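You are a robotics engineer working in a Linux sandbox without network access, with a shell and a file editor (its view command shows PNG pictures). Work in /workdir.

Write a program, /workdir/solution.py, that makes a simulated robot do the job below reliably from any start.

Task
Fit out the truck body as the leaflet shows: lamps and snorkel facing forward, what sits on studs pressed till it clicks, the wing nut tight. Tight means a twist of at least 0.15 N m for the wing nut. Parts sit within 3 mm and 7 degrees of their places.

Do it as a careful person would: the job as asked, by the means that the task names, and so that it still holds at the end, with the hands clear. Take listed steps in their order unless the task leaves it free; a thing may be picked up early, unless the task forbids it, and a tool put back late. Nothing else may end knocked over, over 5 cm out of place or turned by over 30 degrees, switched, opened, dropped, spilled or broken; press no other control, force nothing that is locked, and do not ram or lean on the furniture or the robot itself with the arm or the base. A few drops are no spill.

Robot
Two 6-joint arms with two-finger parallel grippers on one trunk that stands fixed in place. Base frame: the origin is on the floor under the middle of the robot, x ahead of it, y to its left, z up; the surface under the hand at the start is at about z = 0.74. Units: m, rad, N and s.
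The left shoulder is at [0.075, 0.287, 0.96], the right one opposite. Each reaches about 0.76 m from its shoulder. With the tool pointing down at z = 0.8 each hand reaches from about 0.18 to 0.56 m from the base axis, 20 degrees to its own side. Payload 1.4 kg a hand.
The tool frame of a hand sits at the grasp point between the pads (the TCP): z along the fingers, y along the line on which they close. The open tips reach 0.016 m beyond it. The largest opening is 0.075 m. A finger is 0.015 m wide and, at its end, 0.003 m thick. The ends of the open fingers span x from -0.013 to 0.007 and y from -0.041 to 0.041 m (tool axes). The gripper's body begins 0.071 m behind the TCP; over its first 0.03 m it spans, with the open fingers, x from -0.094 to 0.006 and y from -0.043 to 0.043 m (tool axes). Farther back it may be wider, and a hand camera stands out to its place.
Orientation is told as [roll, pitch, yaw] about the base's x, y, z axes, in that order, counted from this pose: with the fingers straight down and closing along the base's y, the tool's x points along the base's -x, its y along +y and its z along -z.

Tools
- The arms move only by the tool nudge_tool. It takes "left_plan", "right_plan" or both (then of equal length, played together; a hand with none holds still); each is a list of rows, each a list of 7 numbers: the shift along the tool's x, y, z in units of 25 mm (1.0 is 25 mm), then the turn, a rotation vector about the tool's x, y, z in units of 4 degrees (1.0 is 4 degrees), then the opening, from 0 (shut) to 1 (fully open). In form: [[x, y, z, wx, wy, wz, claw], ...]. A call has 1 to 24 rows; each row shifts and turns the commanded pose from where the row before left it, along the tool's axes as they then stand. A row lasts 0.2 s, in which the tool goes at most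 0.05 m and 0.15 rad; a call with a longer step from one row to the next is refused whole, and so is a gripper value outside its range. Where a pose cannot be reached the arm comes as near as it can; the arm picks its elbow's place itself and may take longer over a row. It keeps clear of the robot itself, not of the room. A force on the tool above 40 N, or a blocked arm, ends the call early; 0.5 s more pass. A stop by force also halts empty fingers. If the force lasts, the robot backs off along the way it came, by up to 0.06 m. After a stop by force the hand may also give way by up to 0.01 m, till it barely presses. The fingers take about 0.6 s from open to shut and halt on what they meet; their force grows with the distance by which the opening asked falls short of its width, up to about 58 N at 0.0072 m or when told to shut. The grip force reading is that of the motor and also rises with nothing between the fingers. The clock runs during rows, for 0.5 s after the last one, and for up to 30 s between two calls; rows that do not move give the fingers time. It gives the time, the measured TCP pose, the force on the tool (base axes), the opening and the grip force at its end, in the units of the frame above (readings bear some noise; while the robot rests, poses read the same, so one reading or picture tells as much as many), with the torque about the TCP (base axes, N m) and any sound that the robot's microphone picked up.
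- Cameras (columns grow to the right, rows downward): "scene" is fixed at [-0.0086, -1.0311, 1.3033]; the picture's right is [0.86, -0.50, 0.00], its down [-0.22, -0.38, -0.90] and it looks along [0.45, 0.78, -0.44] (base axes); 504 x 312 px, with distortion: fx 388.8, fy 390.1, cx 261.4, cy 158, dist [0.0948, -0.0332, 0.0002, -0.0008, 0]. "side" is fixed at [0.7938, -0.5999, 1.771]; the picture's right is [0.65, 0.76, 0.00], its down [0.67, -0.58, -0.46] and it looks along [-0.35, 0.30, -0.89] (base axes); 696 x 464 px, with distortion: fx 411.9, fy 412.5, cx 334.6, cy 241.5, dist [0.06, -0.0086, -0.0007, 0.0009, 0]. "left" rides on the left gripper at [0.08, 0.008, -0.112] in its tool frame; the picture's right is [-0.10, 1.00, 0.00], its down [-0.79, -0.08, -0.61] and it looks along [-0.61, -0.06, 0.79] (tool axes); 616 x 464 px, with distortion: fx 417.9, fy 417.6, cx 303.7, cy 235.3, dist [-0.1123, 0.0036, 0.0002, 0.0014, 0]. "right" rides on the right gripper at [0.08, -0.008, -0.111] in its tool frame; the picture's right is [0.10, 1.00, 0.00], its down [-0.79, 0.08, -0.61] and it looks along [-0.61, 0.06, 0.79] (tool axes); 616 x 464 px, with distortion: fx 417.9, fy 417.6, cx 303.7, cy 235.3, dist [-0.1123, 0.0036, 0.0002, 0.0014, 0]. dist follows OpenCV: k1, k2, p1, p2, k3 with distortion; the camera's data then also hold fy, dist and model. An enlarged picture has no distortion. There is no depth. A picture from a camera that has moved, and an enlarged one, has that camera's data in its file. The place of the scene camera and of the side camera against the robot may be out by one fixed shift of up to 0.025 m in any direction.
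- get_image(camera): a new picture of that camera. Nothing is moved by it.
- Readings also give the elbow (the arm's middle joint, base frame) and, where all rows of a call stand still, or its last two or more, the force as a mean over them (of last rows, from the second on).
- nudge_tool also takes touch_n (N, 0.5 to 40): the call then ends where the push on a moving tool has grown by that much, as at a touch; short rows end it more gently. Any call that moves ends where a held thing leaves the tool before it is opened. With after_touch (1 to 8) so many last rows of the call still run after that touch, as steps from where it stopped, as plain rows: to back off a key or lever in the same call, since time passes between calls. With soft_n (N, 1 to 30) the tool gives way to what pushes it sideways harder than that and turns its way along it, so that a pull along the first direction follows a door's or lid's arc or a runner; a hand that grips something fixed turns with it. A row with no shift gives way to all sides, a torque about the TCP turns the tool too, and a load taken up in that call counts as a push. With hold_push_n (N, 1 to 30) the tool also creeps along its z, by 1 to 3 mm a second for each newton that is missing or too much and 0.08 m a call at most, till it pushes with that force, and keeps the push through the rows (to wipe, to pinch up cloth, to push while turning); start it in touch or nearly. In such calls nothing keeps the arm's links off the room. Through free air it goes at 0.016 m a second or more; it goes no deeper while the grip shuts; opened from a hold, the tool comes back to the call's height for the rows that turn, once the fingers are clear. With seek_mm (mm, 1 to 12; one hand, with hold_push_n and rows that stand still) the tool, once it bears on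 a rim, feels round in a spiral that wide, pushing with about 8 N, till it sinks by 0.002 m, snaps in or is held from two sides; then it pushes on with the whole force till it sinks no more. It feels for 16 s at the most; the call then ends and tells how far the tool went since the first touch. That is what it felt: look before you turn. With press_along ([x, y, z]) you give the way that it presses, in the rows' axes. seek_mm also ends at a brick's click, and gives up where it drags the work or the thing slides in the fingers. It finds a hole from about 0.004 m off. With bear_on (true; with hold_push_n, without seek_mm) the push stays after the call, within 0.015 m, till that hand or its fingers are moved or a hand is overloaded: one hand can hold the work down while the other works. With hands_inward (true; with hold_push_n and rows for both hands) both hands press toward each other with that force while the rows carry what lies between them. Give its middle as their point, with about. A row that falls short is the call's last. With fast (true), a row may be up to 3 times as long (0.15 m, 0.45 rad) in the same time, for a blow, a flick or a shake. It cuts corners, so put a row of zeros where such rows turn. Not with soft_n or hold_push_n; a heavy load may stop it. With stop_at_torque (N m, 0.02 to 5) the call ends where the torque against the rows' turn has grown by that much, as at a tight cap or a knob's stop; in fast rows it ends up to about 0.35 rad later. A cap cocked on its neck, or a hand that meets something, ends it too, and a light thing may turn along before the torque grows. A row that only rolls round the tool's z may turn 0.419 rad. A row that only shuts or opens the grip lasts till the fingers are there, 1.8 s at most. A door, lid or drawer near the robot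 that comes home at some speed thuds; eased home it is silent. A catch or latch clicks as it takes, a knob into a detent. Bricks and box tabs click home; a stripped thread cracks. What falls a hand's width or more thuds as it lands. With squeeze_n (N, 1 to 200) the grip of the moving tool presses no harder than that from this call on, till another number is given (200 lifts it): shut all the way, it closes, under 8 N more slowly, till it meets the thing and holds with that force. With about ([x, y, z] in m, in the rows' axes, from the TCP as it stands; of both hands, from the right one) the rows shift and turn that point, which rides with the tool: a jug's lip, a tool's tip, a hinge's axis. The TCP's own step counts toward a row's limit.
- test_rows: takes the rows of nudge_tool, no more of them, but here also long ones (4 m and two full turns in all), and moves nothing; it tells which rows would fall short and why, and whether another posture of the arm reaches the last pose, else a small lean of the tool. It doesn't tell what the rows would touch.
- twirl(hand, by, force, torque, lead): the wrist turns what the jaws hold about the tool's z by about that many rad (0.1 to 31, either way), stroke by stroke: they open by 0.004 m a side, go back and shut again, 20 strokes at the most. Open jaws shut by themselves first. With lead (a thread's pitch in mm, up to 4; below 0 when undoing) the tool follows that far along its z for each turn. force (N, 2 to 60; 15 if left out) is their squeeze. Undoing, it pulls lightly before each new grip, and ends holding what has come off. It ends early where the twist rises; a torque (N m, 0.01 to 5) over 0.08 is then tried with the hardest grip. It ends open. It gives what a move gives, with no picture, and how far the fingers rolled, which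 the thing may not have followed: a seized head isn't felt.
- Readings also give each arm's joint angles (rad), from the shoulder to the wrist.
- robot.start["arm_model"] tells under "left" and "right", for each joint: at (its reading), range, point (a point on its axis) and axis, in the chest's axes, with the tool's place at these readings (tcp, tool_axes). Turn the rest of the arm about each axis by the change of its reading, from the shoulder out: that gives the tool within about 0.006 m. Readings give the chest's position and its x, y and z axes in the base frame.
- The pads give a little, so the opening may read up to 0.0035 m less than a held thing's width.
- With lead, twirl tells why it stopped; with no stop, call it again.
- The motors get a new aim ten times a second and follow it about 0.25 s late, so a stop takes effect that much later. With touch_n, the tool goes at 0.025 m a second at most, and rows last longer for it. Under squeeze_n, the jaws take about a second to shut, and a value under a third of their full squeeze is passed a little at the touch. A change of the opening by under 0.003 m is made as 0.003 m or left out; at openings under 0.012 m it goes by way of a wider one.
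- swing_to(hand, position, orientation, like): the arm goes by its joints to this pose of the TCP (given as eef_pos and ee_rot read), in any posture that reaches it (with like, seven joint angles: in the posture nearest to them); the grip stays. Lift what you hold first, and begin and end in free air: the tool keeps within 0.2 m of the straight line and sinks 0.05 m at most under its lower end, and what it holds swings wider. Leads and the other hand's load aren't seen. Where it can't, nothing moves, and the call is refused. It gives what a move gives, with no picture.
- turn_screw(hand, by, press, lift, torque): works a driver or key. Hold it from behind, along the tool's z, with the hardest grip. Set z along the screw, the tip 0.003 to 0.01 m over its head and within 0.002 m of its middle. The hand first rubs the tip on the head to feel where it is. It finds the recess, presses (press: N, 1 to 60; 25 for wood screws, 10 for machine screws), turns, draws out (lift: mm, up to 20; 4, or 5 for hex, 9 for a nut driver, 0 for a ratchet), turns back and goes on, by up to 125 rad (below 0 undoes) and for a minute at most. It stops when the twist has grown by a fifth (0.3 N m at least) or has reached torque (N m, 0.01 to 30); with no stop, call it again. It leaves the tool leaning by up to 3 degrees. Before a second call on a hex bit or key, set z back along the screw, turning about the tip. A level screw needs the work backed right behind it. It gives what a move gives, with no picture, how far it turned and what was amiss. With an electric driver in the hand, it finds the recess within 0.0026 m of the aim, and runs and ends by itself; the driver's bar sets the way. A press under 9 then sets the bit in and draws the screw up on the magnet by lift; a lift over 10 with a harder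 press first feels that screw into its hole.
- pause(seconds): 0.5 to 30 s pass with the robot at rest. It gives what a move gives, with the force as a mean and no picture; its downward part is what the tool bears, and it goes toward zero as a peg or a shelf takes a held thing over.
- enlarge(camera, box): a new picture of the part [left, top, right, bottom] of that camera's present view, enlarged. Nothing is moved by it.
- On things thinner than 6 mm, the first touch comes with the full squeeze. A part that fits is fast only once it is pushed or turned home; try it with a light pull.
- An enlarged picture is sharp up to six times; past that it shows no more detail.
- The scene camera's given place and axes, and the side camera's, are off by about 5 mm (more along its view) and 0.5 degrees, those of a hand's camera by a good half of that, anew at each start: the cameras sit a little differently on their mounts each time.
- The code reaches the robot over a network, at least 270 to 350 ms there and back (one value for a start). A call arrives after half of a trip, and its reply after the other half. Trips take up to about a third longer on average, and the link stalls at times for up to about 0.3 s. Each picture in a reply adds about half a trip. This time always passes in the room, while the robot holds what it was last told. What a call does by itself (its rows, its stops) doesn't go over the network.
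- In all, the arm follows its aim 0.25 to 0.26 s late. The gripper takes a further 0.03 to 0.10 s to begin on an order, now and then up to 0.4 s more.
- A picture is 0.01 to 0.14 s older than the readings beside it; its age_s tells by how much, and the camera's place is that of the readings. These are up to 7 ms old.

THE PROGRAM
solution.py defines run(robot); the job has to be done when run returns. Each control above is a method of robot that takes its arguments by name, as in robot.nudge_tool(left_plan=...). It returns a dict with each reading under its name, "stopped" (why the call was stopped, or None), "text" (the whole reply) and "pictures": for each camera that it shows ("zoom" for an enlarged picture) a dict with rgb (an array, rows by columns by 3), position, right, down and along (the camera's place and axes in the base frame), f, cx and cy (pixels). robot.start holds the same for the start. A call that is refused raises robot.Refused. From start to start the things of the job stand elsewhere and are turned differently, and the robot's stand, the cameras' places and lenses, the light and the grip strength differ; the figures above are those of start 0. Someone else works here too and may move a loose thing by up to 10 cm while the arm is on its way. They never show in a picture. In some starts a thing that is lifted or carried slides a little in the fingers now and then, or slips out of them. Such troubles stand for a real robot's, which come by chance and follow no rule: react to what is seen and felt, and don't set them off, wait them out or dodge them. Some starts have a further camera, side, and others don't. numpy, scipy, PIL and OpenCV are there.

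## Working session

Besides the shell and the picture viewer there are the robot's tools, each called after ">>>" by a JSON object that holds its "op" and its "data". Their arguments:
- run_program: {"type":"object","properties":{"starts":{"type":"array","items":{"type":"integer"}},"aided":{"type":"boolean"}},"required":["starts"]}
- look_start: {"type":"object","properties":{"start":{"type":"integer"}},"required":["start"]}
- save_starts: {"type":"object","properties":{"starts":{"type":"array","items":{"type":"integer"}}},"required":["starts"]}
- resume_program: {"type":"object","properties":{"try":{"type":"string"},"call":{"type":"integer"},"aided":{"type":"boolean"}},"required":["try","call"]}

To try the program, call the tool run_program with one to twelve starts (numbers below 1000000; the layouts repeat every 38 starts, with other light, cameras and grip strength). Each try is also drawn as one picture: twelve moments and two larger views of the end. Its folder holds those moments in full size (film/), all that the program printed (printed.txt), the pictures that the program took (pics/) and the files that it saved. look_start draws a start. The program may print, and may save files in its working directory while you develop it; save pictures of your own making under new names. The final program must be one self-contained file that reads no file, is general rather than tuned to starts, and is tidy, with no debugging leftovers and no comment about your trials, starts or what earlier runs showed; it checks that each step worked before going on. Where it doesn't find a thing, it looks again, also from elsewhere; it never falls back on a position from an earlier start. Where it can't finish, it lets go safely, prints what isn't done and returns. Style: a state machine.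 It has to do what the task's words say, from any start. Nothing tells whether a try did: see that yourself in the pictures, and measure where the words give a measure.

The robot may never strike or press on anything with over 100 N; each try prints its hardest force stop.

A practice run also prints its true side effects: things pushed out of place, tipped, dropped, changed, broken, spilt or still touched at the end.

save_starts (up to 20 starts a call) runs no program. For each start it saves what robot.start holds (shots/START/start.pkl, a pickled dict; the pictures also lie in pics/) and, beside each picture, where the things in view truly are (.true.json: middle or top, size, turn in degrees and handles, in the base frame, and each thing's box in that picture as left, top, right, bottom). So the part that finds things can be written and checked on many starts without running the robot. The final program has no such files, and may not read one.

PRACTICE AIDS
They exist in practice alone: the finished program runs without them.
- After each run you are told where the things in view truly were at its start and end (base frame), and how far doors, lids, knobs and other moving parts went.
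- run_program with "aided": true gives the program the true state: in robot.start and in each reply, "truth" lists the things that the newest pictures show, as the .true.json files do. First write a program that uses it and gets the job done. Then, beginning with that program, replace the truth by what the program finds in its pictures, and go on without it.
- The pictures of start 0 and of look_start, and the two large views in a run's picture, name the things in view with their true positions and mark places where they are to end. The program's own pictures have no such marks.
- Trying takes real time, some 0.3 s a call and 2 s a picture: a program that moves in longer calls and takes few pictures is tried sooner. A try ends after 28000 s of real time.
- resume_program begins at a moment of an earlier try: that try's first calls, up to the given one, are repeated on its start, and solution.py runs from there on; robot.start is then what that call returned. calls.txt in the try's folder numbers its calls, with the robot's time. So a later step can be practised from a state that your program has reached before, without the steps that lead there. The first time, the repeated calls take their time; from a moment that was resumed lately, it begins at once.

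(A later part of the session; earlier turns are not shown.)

View /workdir/tmp/a.png

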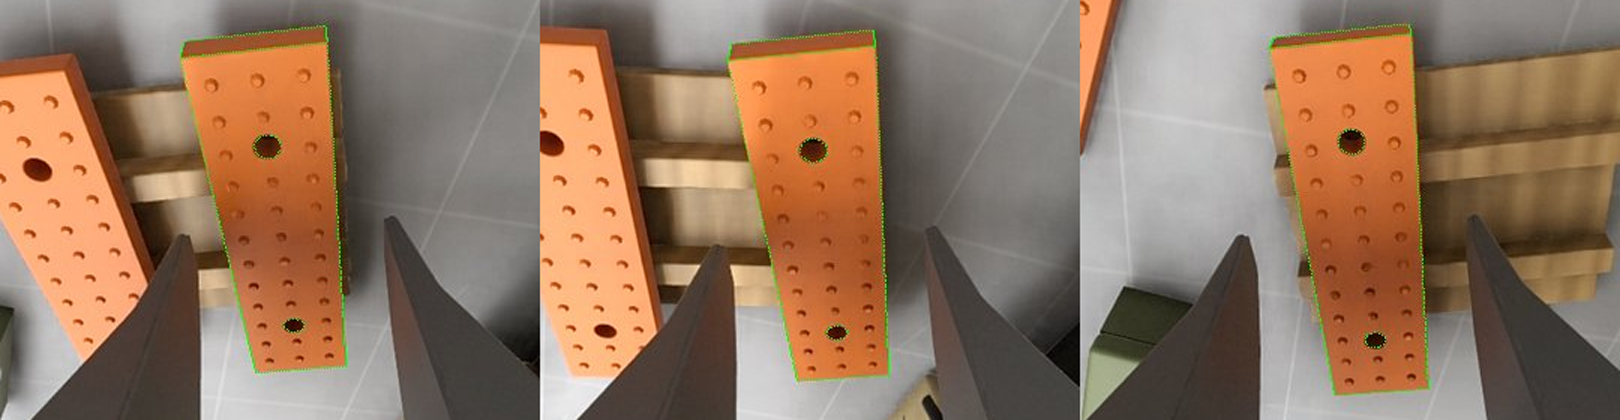

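```bash
cd /workdir; sed -n '893,928p' runs/045_start21/log.txt | grep -v "grid\|trim\|see right [^tr]" | cut -c1-170; echo; sed -n '2104,2218p' runs/045_start21/log.txt | grep -v "grid\|trim\|see left [^c]\|settled\|->" | cut -c1-140 | head -64; sed -n '67,78p;139,152p' src/h_survey.py; sed -n '296,330p' runs/045_start0/log.txt | cut -c1-120 | grep -v "see \|grid"
```

```text
1093.4   settled 5 0.69
1095.0   shut 4.80 of 5.60 56.20 [-0.50 -0.15 -0.27 -0.28 -0.24 -0.81]
1097.2    see right rack wide 0.77 374.42 0.79 [0.42 0.31 0.28 -0.21 -0.09 0.36]
1097.2    -> v193_1097_right.jpg
1097.2   in hand [0.28 0.31 -0.04 0.40 0.17 0.11] [0.50 0.22 0.53 0.24 0.24 0.28]
1097.2 FIT rack right lean 7.38 q [0.55 0.45 1.48 1.13 1.46 -0.96]
1107.3    see right rack  0.77 298.77 3.00 [0.33 0.38 -0.84 0.46 -0.11 0.06]
1107.3    -> v194_1107_right.jpg
1107.3    see right rack  0.75 378.14 1.16 [0.10 0.14 -0.34 0.23 0.04 0.11]
1107.3    -> v195_1107_right.jpg
1107.3   hover 9.22 [-1.42 2.99 46.26 0.34 0.14 0.22] [0.49 0.50 0.56 0.21 0.20 0.19]
1111.6    see right truck  0.83 329.84 4.20 [-0.33 -0.27 0.73 -0.35 0.01 -0.04]
1111.6    see right rack  0.75 345.84 0.60 [0.22 -0.00 -0.14 0.10 0.03 0.10]
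1111.6    -> v196_1111_right.jpg
1111.6   hover 0.85 [0.68 -0.01 11.65 0.05 -0.32 -0.13] [0.39 0.28 0.55 0.18 0.17 0.15]
1114.6   landed [0.25 1.45 5.69 0.80 0.07 -0.11] F [-0.40 0.30 4.10]
1116.2    feel 10.66 -5.57 drag 1.05 urge 14.00 sunk 6.16
1116.2 ENTERED rack 0
1121.5    see right truck  0.86 161.68 1.20 [-0.74 0.02 0.91 -0.06 0.00 -0.01]
1121.5    see right rack wide 0.77 527.37 2.46 [-0.91 -0.99 0.85 -1.68 0.04 -0.09]
1121.5    -> v197_1121_right.jpg
1121.5 LEFT rack True False [15.52 10.26 1.39 0.10 -0.39 1.85] TRUE [9.4, 1.9, 0.1] c [0.46, -0.11, 0.906] yaw 87.0 tilt 0 z [0.89, 0.922]

2437.6 FIT case left lean 51.23 q [-0.99 0.83 0.99 0.59 0.93 -0.70]
2453.3    see left case  0.75 311.05 2.33 [-0.53 0.33 -0.20 -0.69 0.11 0.23]
2453.3    see left case  0.77 311.50 0.45 [-0.13 0.23 0.05 -0.08 0.23 0.14]
2453.3   hover 5.34 [-1.15 -0.75 32.12 -1.83 0.79 0.00] [0.21 0.73 0.21 0.35 0.34 0.39]
2457.3    see left case  0.75 313.32 13.88 [0.22 -0.51 -0.54 -0.15 0.15 0.30]
2457.3   hover 1.97 [1.03 1.42 5.59 -0.37 0.23 0.31] [0.19 0.68 0.19 0.31 0.31 0.35]
2465.1    see left case  0.75 312.44 0.82 [-0.15 -0.04 -0.11 -0.01 0.08 0.12]
2465.1   hover 0.67 [0.09 -0.09 7.04 -0.15 0.98 -0.04] [0.17 0.62 0.17 0.27 0.27 0.31]
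2468.5   landed [1.25 -0.98 -1.61 -0.74 1.27 -0.22] F [-2.40 5.30 3]
2470.6   press 9.82 F [-1.62 2.91 11.72] clicks 0
2476.6    see left case  0.55 310.68 7.71 [1.06 0.62 -0.02 -0.13 -0.20 0.10]
2476.6   hover 2.22 [0.85 0.36 6.82 -0.77 2.41 0.47] [0.22 0.64 0.22 0.45 0.43 0.50]
2486.0    see left case  0.76 311.95 10.99 [-0.61 -0.02 0.22 0.15 -0.13 -0.05]
2486.0   hover 2.08 [1.38 -0.75 15.34 -0.55 0.69 0.19] [0.18 0.59 0.19 0.36 0.34 0.39]
2488.8    see left case  0.76 312.47 14.45 [-0.60 -0.08 -0.28 0.12 -0.00 -0.15]
2488.8   hover 1.96 [0.12 -2.27 7.96 -0.49 -0.05 -0.31] [0.18 0.57 0.18 0.30 0.30 0.34]
2494.9    see left case  0.77 287.19 21.28 [-0.73 0.27 0.32 0.03 0.10 -0.01]
2494.9   hover 0.98 [-0.80 0.42 9.74 0.14 -0.24 0.77] [0.16 0.53 0.16 0.27 0.27 0.30]
2498.3   landed [-0.47 -0.41 2.38 -0.35 0.18 0.72] F [-2.30 5.10 4.10]
2500.3   press 10.26 F [-3.81 5.85 11.34] clicks 0
2506.2    see left case  0.77 312.68 0.24 [0.04 -0.15 -0.14 0.01 0.02 -0.06]
2506.2   hover 2.26 [-1.91 0.88 15.16 -0.00 0.27 0.71] [0.21 0.58 0.21 0.44 0.42 0.48]
2515.6    see left case  0.77 297.55 5.14 [-0.44 -0.43 0.05 -0.18 -0.07 -0.09]
2515.6   hover 0.72 [-1.69 -1.31 8.03 -0.74 0.10 0.88] [0.19 0.56 0.18 0.35 0.34 0.39]
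2519.2   landed [-0.93 -3.05 2.63 -1.28 0.33 0.62] F [-3.40 6.30 1.70]
2521.2   press 10.72 F [-0.82 1.85 11.92] clicks 0
2524.0 ENTERED case 2
2529.2    see left case wide 0.47 311.46 12.93 [-0.48 -4.80 1.69 4.20 -0.41 -0.25]
2529.2 LEFT case True False [-1.46 -4.44 6.36 2.79 0.18 0.55] TRUE [5.9, 2.4, -1.4] c [0.459, -0.135, 0.92] yaw -95.0 tilt 18 z [0.901, 0.93
    def taken(self, view):
        """The pixels of a view that known things, the hands and the robot's stand account for."""
        eye = view.camera.pose @ view.offset
        scene = self.world.scene(eye)
        if view.taken[0] != len(scene):
            coarse = np.stack(np.meshgrid(np.arange(1.5, view.size[0], 4), np.arange(1.5, view.size[1], 4)), -1)
            hits = (cast(scene, view.rays(coarse.reshape(-1, 2)))[1] >= 0).reshape(coarse.shape[:2]).astype(np.uint8)
            if view.camera.parent is not None:
                hits[view.rays(coarse)[..., 1] > 0.27] = 1
            view.taken = len(scene), cv2.dilate(cv2.resize(hits, tuple(view.size), interpolation=cv2.INTER_NEAREST), np.ones((9, 9), np.uint8))
        return view.taken[1]

    def enter(self, view, name, place, height=TABLE_Z):
        """Adds a thing that a view shows to the world."""
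        kind = KINDS[name]
        place = settled(kind, place, height)
        thing = self.world.admit(name, place, lying_spread(kind.solid, place, 2, 2, kind.wobble) if name != 'truck' else lying_spread(kind.solid, place, 30, 3, 0.03))
        self.world.see(view, thing, 0.3)
        return thing

    def find_truck(self, view):
        for spot in self.spots(view, 'tan', 85, 12000, 200000)[:2]:
            found = self.identify(view, ('truck',), spot)
            if found:
                return self.enter(view, *found)

 353.6    case 36
 353.6   identify scene ('truck',) [0.48 -0.24 0.82] truck q 0.68 l 1.67 shown 0.99 room -10.89 [0.52 -0.13 0.82]
 353.6    -> v062_353_scene.jpg
 353.6    case 37
 353.6   identify side ('truck',) [0.53 -0.18 0.82] truck q 0.67 l 1.30 shown 0.99 room -10.52 [0.52 -0.13 0.82]
 353.6    -> v063_353_side.jpg
 353.6 scan left [-0.68 0.20 1.44 1.30 1.57 1.23] 44.91 100.90 ['truck']
 366.1    case 38
 366.1   identify left ('truck',) [0.50 -0.13 0.82] truck q 0.76 l 1.74 shown 0.79 room -9.94 [0.52 -0.13 0.82]
 366.1    -> v064_366_left.jpg
 366.1    case 39
 366.1   identify scene ('truck',) [0.48 -0.23 0.82] truck q 0.67 l 1.68 shown 1.00 room -11.55 [0.52 -0.13 0.82]
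 366.1    -> v065_366_scene.jpg
 366.1    case 40
 366.1   identify side ('truck',) [0.53 -0.18 0.83] truck q 0.69 l 1.31 shown 1.00 room -10.47 [0.52 -0.13 0.82]
 366.1    -> v066_366_side.jpg
 366.1 scan left [-0.85 0.49 0.98 1.38 1.58 0.59] 17.47 62.72 ['truck']
```

```bash
cd /workdir; grep -hE "FIT|ENTERED|press" runs/043_start*/log.txt | cut -c8-80 | paste -sd' ' | sed 's/FIT/\nFIT/g; s/F \[[^]]*\]//g' | cut -c1-200; sed -n '94,138p' src/h_survey.py; sed -n 6,12p src/h_survey.py; sed -n 79,93p src/h_survey.py
```

```text
FIT rack right lean 7.02 q [0.81 0.46 1.47 1.08 1.48 -0.76] ENTERED rack 0   press 24.00  clicks 1 
FIT lamp right lean 54.77 q [0.22 0.27 1.91 0.36 0.74 -1.21]   press 14.49  clicks 1 ENTERED lamp 0 
FIT lamp right lean 45.79 q [0.11 0.41 1.87 0.68 0.77 1.75]   press 17.55  clicks 1 ENTERED lamp 0 
FIT rack right lean 7.45 q [0.78 0.50 1.42 1.19 1.47 -0.82] ENTERED rack 0   press 22.37  clicks 1 
FIT lamp right lean 48.20 q [0.10 0.53 1.74 0.60 0.78 1.67]   press 15.44  clicks 1 ENTERED lamp 0 
FIT lamp right lean 67.99 q [0.14 0.45 1.75 0.72 0.40 -1.31]   press 17.96  clicks 1 ENTERED lamp 0 
FIT lamp right lean 46.82 q [0.12 0.38 1.93 0.77 0.77 1.72]   press 19.23  clicks 1 ENTERED lamp 0 
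FIT board left lean 30.44 q [-0.59 0.80 0.96 1.08 2.04 0.88] 
FIT rack right lean 9.34 q [0.33 0.88 0.85 1.42 1.42 1.95] ENTERED rack 0
    def identify(self, view, names, spot, height=TABLE_Z):
        """The likeliest of some kinds near a spot: its name, its pose, and how good the likeness is; or None."""
        eye = view.camera.pose @ view.offset
        keep_case('identify', self.world, view, names=names, spot=spot, height=height)  # dev
        scene, trials, best = self.world.scene(eye) + [None], [], None
        blur = self.world.spread_between(None, view.camera)
        for name in names:
            kind = KINDS[name]
            step = (15 if kind.solid.radius > 0.04 else 22.5) * DEG
            fallen = any(thing.name == name for thing in self.world.lost) and name != 'truck'
            for rest, yaw in [(rest, yaw) for rest in (kind.lies if fallen else kind.rests)
                              for yaw in np.arange(0, 2 * np.pi / (kind.folds if abs(rest[2, 2]) > 0.9 else 1) - 1e-6, step)]:
                middle = carry(resting(kind.solid, rest, spot, height), kind.solid.middle)
                along_ray = spot + (spot - eye[:3, 3]) * (middle[2] - spot[2]) / (spot[2] - eye[2, 3])
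                place = resting(kind.solid, rot_z(yaw) @ rest, along_ray, height)
                scene[-1] = (kind.solid, inv(eye) @ place)
                spread = lying_spread(kind.solid, place, 3 + (0.3 if name == 'bull bar' else 0.17) * kind.solid.radius / MM, 8, kind.wobble)
                guess, score = search(view, scene, len(scene) - 1, spread, effort=0.4)
                trials.append((score, name, guess))
        trials.sort(key=lambda trial: -trial[0])
        for name in names:
            kind = KINDS[name]
            for _, _, guess in [trial for trial in trials if trial[1] == name][:6]:
                scene[-1] = (kind.solid, guess)
                change = adjoint(inv(view.offset @ guess))
                spread = lying_spread(kind.solid, eye @ guess, 4, 6, kind.wobble) + change @ blur @ change.T
                guess = search(view, scene, len(scene) - 1, spread)[0]
                match = Match(view, scene, len(scene) - 1, spread, guess)
                scene[-1] = (kind.solid, match.place)
                likely, area = coverage(view, scene, len(scene) - 1)
                worth = likely * area + 0.01 * (match.quality - 0.35) * match.length
                if match.length > 1.5 * kind.solid.radius and (best is None or worth > best[0]):
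                    best = worth, name, eye @ match.place, match.quality, likely
        if best is None:
            return None
        _, name, place, quality, likely = best
        solid = KINDS[name].solid
        points = carry(inv(eye) @ place, solid.balls[:, :3])
        shown = (view.holds(view.pixels(points)) & (cast(scene[:-1], unit(points))[0] > norm(points, axis=1))).mean()
        room = clearance(placed(place, solid.balls), self.world.obstacles(), 0)
        log('  identify', view.camera.name, names, spot, name, 'q', quality, 'l', likely, 'shown', shown, 'room', room / MM, carry(place, solid.middle))  # dev
        _LOG['identify'] = name, place, quality, likely, shown, room  # dev
        if quality > (0.45 if name == 'truck' else 0.58) and likely > 0 and shown > (0.3 if name == 'truck' else 0.7) and room > -0.003:
            return name, place

SIGNS = {
    'orange': (('board',), 19, 900, 4500), 'green': (('case',), 20, 600, 4500), 'blue': (('water can',), 25, 200, 2600),
    'teal': (('cooler',), 15, 100, 2600), 'yellow': (('lamp',), 14, 70, 420), 'brass': (('nut',), 7, 50, 520),
    'red': (('fuel can', 'winch', 'extinguisher'), 20, 50, 2600), 'white': (('tyre', 'cooler'), 33, 700, 2600),
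    'black': (('rack', 'tyre', 'snorkel'), 12, 400, 30000), 'steel': (('bull bar',), 20, 1000, 16000),
    'wood': (('pallet',), 8, 2500, 7000),
}
    def spots(self, view, paint, height, least, most):
        """Places where a paint shows and nothing known accounts for it."""
        eye = view.camera.pose @ view.offset
        mask = glints(view) if paint == 'steel' else view.like(PAINT_INDEX[paint]) > np.maximum(0.25, view.like(0))
        mask = mask.astype(np.uint8)
        if paint != 'steel':
            mask = cv2.morphologyEx(mask, cv2.MORPH_OPEN, np.ones((3, 3), np.uint8))
        mask &= 1 - self.taken(view)
        _, _, sizes, centres = cv2.connectedComponentsWithStats(cv2.morphologyEx(mask, cv2.MORPH_CLOSE, np.ones((5, 5), np.uint8)))
        level = inv(eye) @ shift(Z * (TABLE_Z + height * MM))
        points = on_plane(level, view.rays(centres[1:])) + Z * (TABLE_Z + height * MM)
        areas = sizes[1:, 4] * (norm(points - eye[:3, 3], axis=1) / view.focus[0] / MM) ** 2
        good = (areas > least) & (areas < most) & (points[:, :2] > WORKSPACE[0]).all(1) & (points[:, :2] < WORKSPACE[1]).all(1)
        return points[good][np.argsort(-areas[good])]
```

```bash
cd /workdir; sed -n '310,326p' src/f_world.py; sed -n 6,33p src/c_vision.py; grep -n "def cast" -A18 src/c_vision.py; grep -n "def search" -A32 src/c_vision.py
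```

```text
    def see_fingers(self, view):
        """Sets a hand's camera right against the fingers that it shows."""
        arm = view.camera.parent
        for k, side in enumerate(SIDES):
            scene, offset = self.scene(view.camera.pose @ view.offset), shift(side * Y * arm.width / 2)
            index, change = len(self.things) + 3 * HANDS.index(arm.hand) + 1 + k, adjoint(inv(offset))
            spread = change @ self.spread_between(view.camera, arm) @ change.T + spread_of(0.3, 0.2)
            match = Match(view, scene, index, spread, search(view, scene, index, spread)[0])
            log('   finger', arm.hand, match.quality, match.length, match.surprise)  # dev
            if match.quality > 0.4 and match.surprise < 30:
                self.accept(view, arm, match, spread_of(0.4, 0.3), offset)

    def see(self, view, thing, least=0.45):
        """Looks for a thing where it should be: True if it is there, False if not, None if it is out of sight."""
        scene, index = self.scene(view.camera.pose @ view.offset), self.things.index(thing)
        outline = Outline(view, scene, index, 150)
PAINTS = {
    'table': ((140, 140, 140), 0.30, 0.030), 'tan': ((195, 165, 104), 0.40, 0.045), 'black': ((24, 24, 24), 0.42, 0.050),
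    'glass': ((34, 40, 42), 0.50, 0.060), 'slate': ((58, 58, 60), 0.40, 0.035), 'bumper': ((76, 76, 78), 0.35, 0.035),
    'grey': ((85, 85, 85), 0.40, 0.035), 'steel': ((160, 160, 158), 0.60, 0.080), 'iron': ((60, 60, 60), 0.70, 0.060),
    'grille': ((45, 45, 45), 0.80, 0.060), 'white': ((205, 203, 195), 0.25, 0.035), 'hub': ((90, 90, 88), 0.90, 0.040),
    'yellow': ((220, 195, 70), 0.25, 0.100), 'orange': ((205, 100, 40), 0.40, 0.090), 'hole': ((60, 35, 18), 0.60, 0.200),
    'green': ((78, 92, 48), 0.45, 0.060), 'red': ((160, 36, 26), 0.50, 0.130), 'blue': ((24, 55, 135), 0.50, 0.110),
    'teal': ((36, 100, 92), 0.50, 0.110), 'brass': ((150, 112, 34), 0.55, 0.100), 'wood': ((135, 105, 62), 0.45, 0.060),
    'finger': ((42, 42, 41), 0.50, 0.040), 'shade': ((8, 8, 8), 0.35, 0.050),
}
PAINT_INDEX = {name: k for k, name in enumerate(PAINTS)}


def tone(rgb):
    """Log lightness and two hue coordinates."""
    total = rgb[..., 0] + rgb[..., 1] + rgb[..., 2] + 45
    return np.stack([np.log(total), (rgb[..., 0] - rgb[..., 1]) / total, (rgb[..., 1] - rgb[..., 2]) / total], -1)


PAINT_TONES = tone(np.array([paint[0] for paint in PAINTS.values()], np.float32))
PAINT_SPREADS = np.array([(light, hue, hue) for _, light, hue in PAINTS.values()], np.float32)


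def likeness(tones, paint):
    """How well tones go with a paint, 0 to 1."""
    miss = (tones - PAINT_TONES[paint]) / PAINT_SPREADS[paint]
    return (1 + (miss[..., 0] ** 2 + miss[..., 1] ** 2 + miss[..., 2] ** 2) / 6) ** -3

106:def cast(scene, rays):
107-    """First hits of camera rays in a list of (shape, pose in the camera): distance, which shape, piece, paint, normal."""
108-    count = len(rays)
109-    depth, which, piece = np.full(count, np.inf), np.full(count, -1), np.full(count, -1)
110-    paint, normal = np.zeros(count, int), np.zeros((count, 3))
111-    for k, (shape, place) in enumerate(scene):
112-        middle = carry(place, shape.middle)
113-        along = rays @ middle
114-        near = np.flatnonzero((middle @ middle - along ** 2 < shape.radius ** 2) & (along > -shape.radius))
115-        if len(near):
116-            far, part, face = shape.cast(-place[:3, 3] @ place[:3, :3], rays[near] @ place[:3, :3])
117-            hit = far < depth[near]
118-            near = near[hit]
119-            depth[near], which[near], piece[near], normal[near] = far[hit], k, part[hit], face[hit] @ place[:3, :3].T
120-            paint[near] = np.array([PAINT_INDEX[name] for name in shape.paints])[part[hit]]
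121-    return depth, which, piece, paint, normal
122-
123-
124-def pixel_slopes(view, place, points, normals):
235:def search(view, scene, index, spread, effort=1.0):
236-    """The pose within a given spread (a covariance in the shape's axes) at which its paints show best, and its score."""
237-    shape, place = scene[index]
238-    outline = Outline(view, scene, index, 150)
239-    if len(outline) < 8:
240-        return place, 0.0
241-    slopes = outline.slopes(view, place)[1]
242-    pull, stiffness, basis = slopes.T @ slopes / len(outline), inv(spread), root(spread)
243-    ranges = np.sqrt(np.linalg.eigvalsh(basis.T @ pull @ basis).clip(0))
244-    width = np.clip(min(ranges.max(), 0.15 * shape.radius * view.focus[0] / max(carry(place, shape.middle)[2], 0.1)), 2.0, 8.0 / effort)
245-    random = np.random.default_rng(0)
246-    steps = 1.3 * random.normal(size=(int(np.clip(6 * np.maximum(1, 3 * ranges / width).prod(), 100, 8000 * effort)), 6)) @ basis.T
247-    steps[0] = 0
248-    while True:
249-        scores = outline.contrasts(view, place @ poses_of(steps), width)
250-        order = np.argsort(0.003 * (steps @ stiffness * steps).sum(1) - scores)[:12]
251-        if width < 1.8 / effort:
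252-            return place @ pose_of(steps[order[0]]), scores[order[0]]
253-        jitter = random.normal(size=(12, 20, 6)) @ root(inv(stiffness + 4 * pull / width ** 2)).T
254-        jitter[:, 0] = 0
255-        steps, width = (steps[order, None] + jitter).reshape(-1, 6), width * 0.8
256-
257-
258-class Match:
259-    """The pose of one shape of a scene that fits the edges in a view, starting from a guess."""
260-
261-    def __init__(self, view, scene, index, spread, guess=None, reaches=(7, 4, 3)):
262-        shape, expected = scene[index]
263-        self.place = expected if guess is None else guess
264-        self.quality, self.length, self.surprise = 0.0, 0.0, 0.0
265-        stiffness, scene = inv(spread), list(scene)
266-        scale = view.focus[0] / max(carry(self.place, shape.middle)[2], 0.1)
267-        noise = np.hypot(0.4, 0.15 * MM * scale)
```

```bash
cd /workdir; ls; wc -c src/*; cat build.py
```

```text
C.pkl
F.pkl
L.pkl
R.pkl
S0.pkl
build.py
dev
dyn0.pkl
dyn7.pkl
fixed1.pkl
fixed13.pkl
fixed21.pkl
grip.pkl
layouts.py
mont.py
pics
runs
shots
solution.py
src
start0
survey0.pkl
tmp
  7126 src/a_geometry.py
 11401 src/b_shapes.py
 22151 src/c_vision.py
  8730 src/d_arm.py
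 10835 src/e_parts.py
 17376 src/f_world.py
 12573 src/g_motion.py
 16811 src/h_survey.py
 17093 src/i_plan.py
 16653 src/j_hands.py
  7190 src/k_job.py
147939 total
"""python build.py [harness.py] [checkpoint.z]: dev build;  python build.py final : stripped build"""
import sys,glob,base64
text=''.join(open(f).read() for f in sorted(glob.glob('/workdir/src/*.py')))
if sys.argv[1:]==['final']: text=''.join(l for l in text.splitlines(True) if not l.rstrip().endswith('# dev'))
else:
    text+=open('/workdir/dev/devlog.py').read()+''.join('\n\n'+open('/workdir/dev/'+f).read() for f in sys.argv[1:] if f.endswith('.py'))
    text+=''.join('\nRESUME = %r\n'%base64.b64encode(open(f,'rb').read()) for f in sys.argv[1:] if f.endswith('.z'))
    text+=''.join('\n'+f+'\n' for f in sys.argv[1:] if '=' in f)
compile(text,'solution.py','exec');open('/workdir/solution.py','w').write(text);print(len(text.splitlines()),'lines')
```

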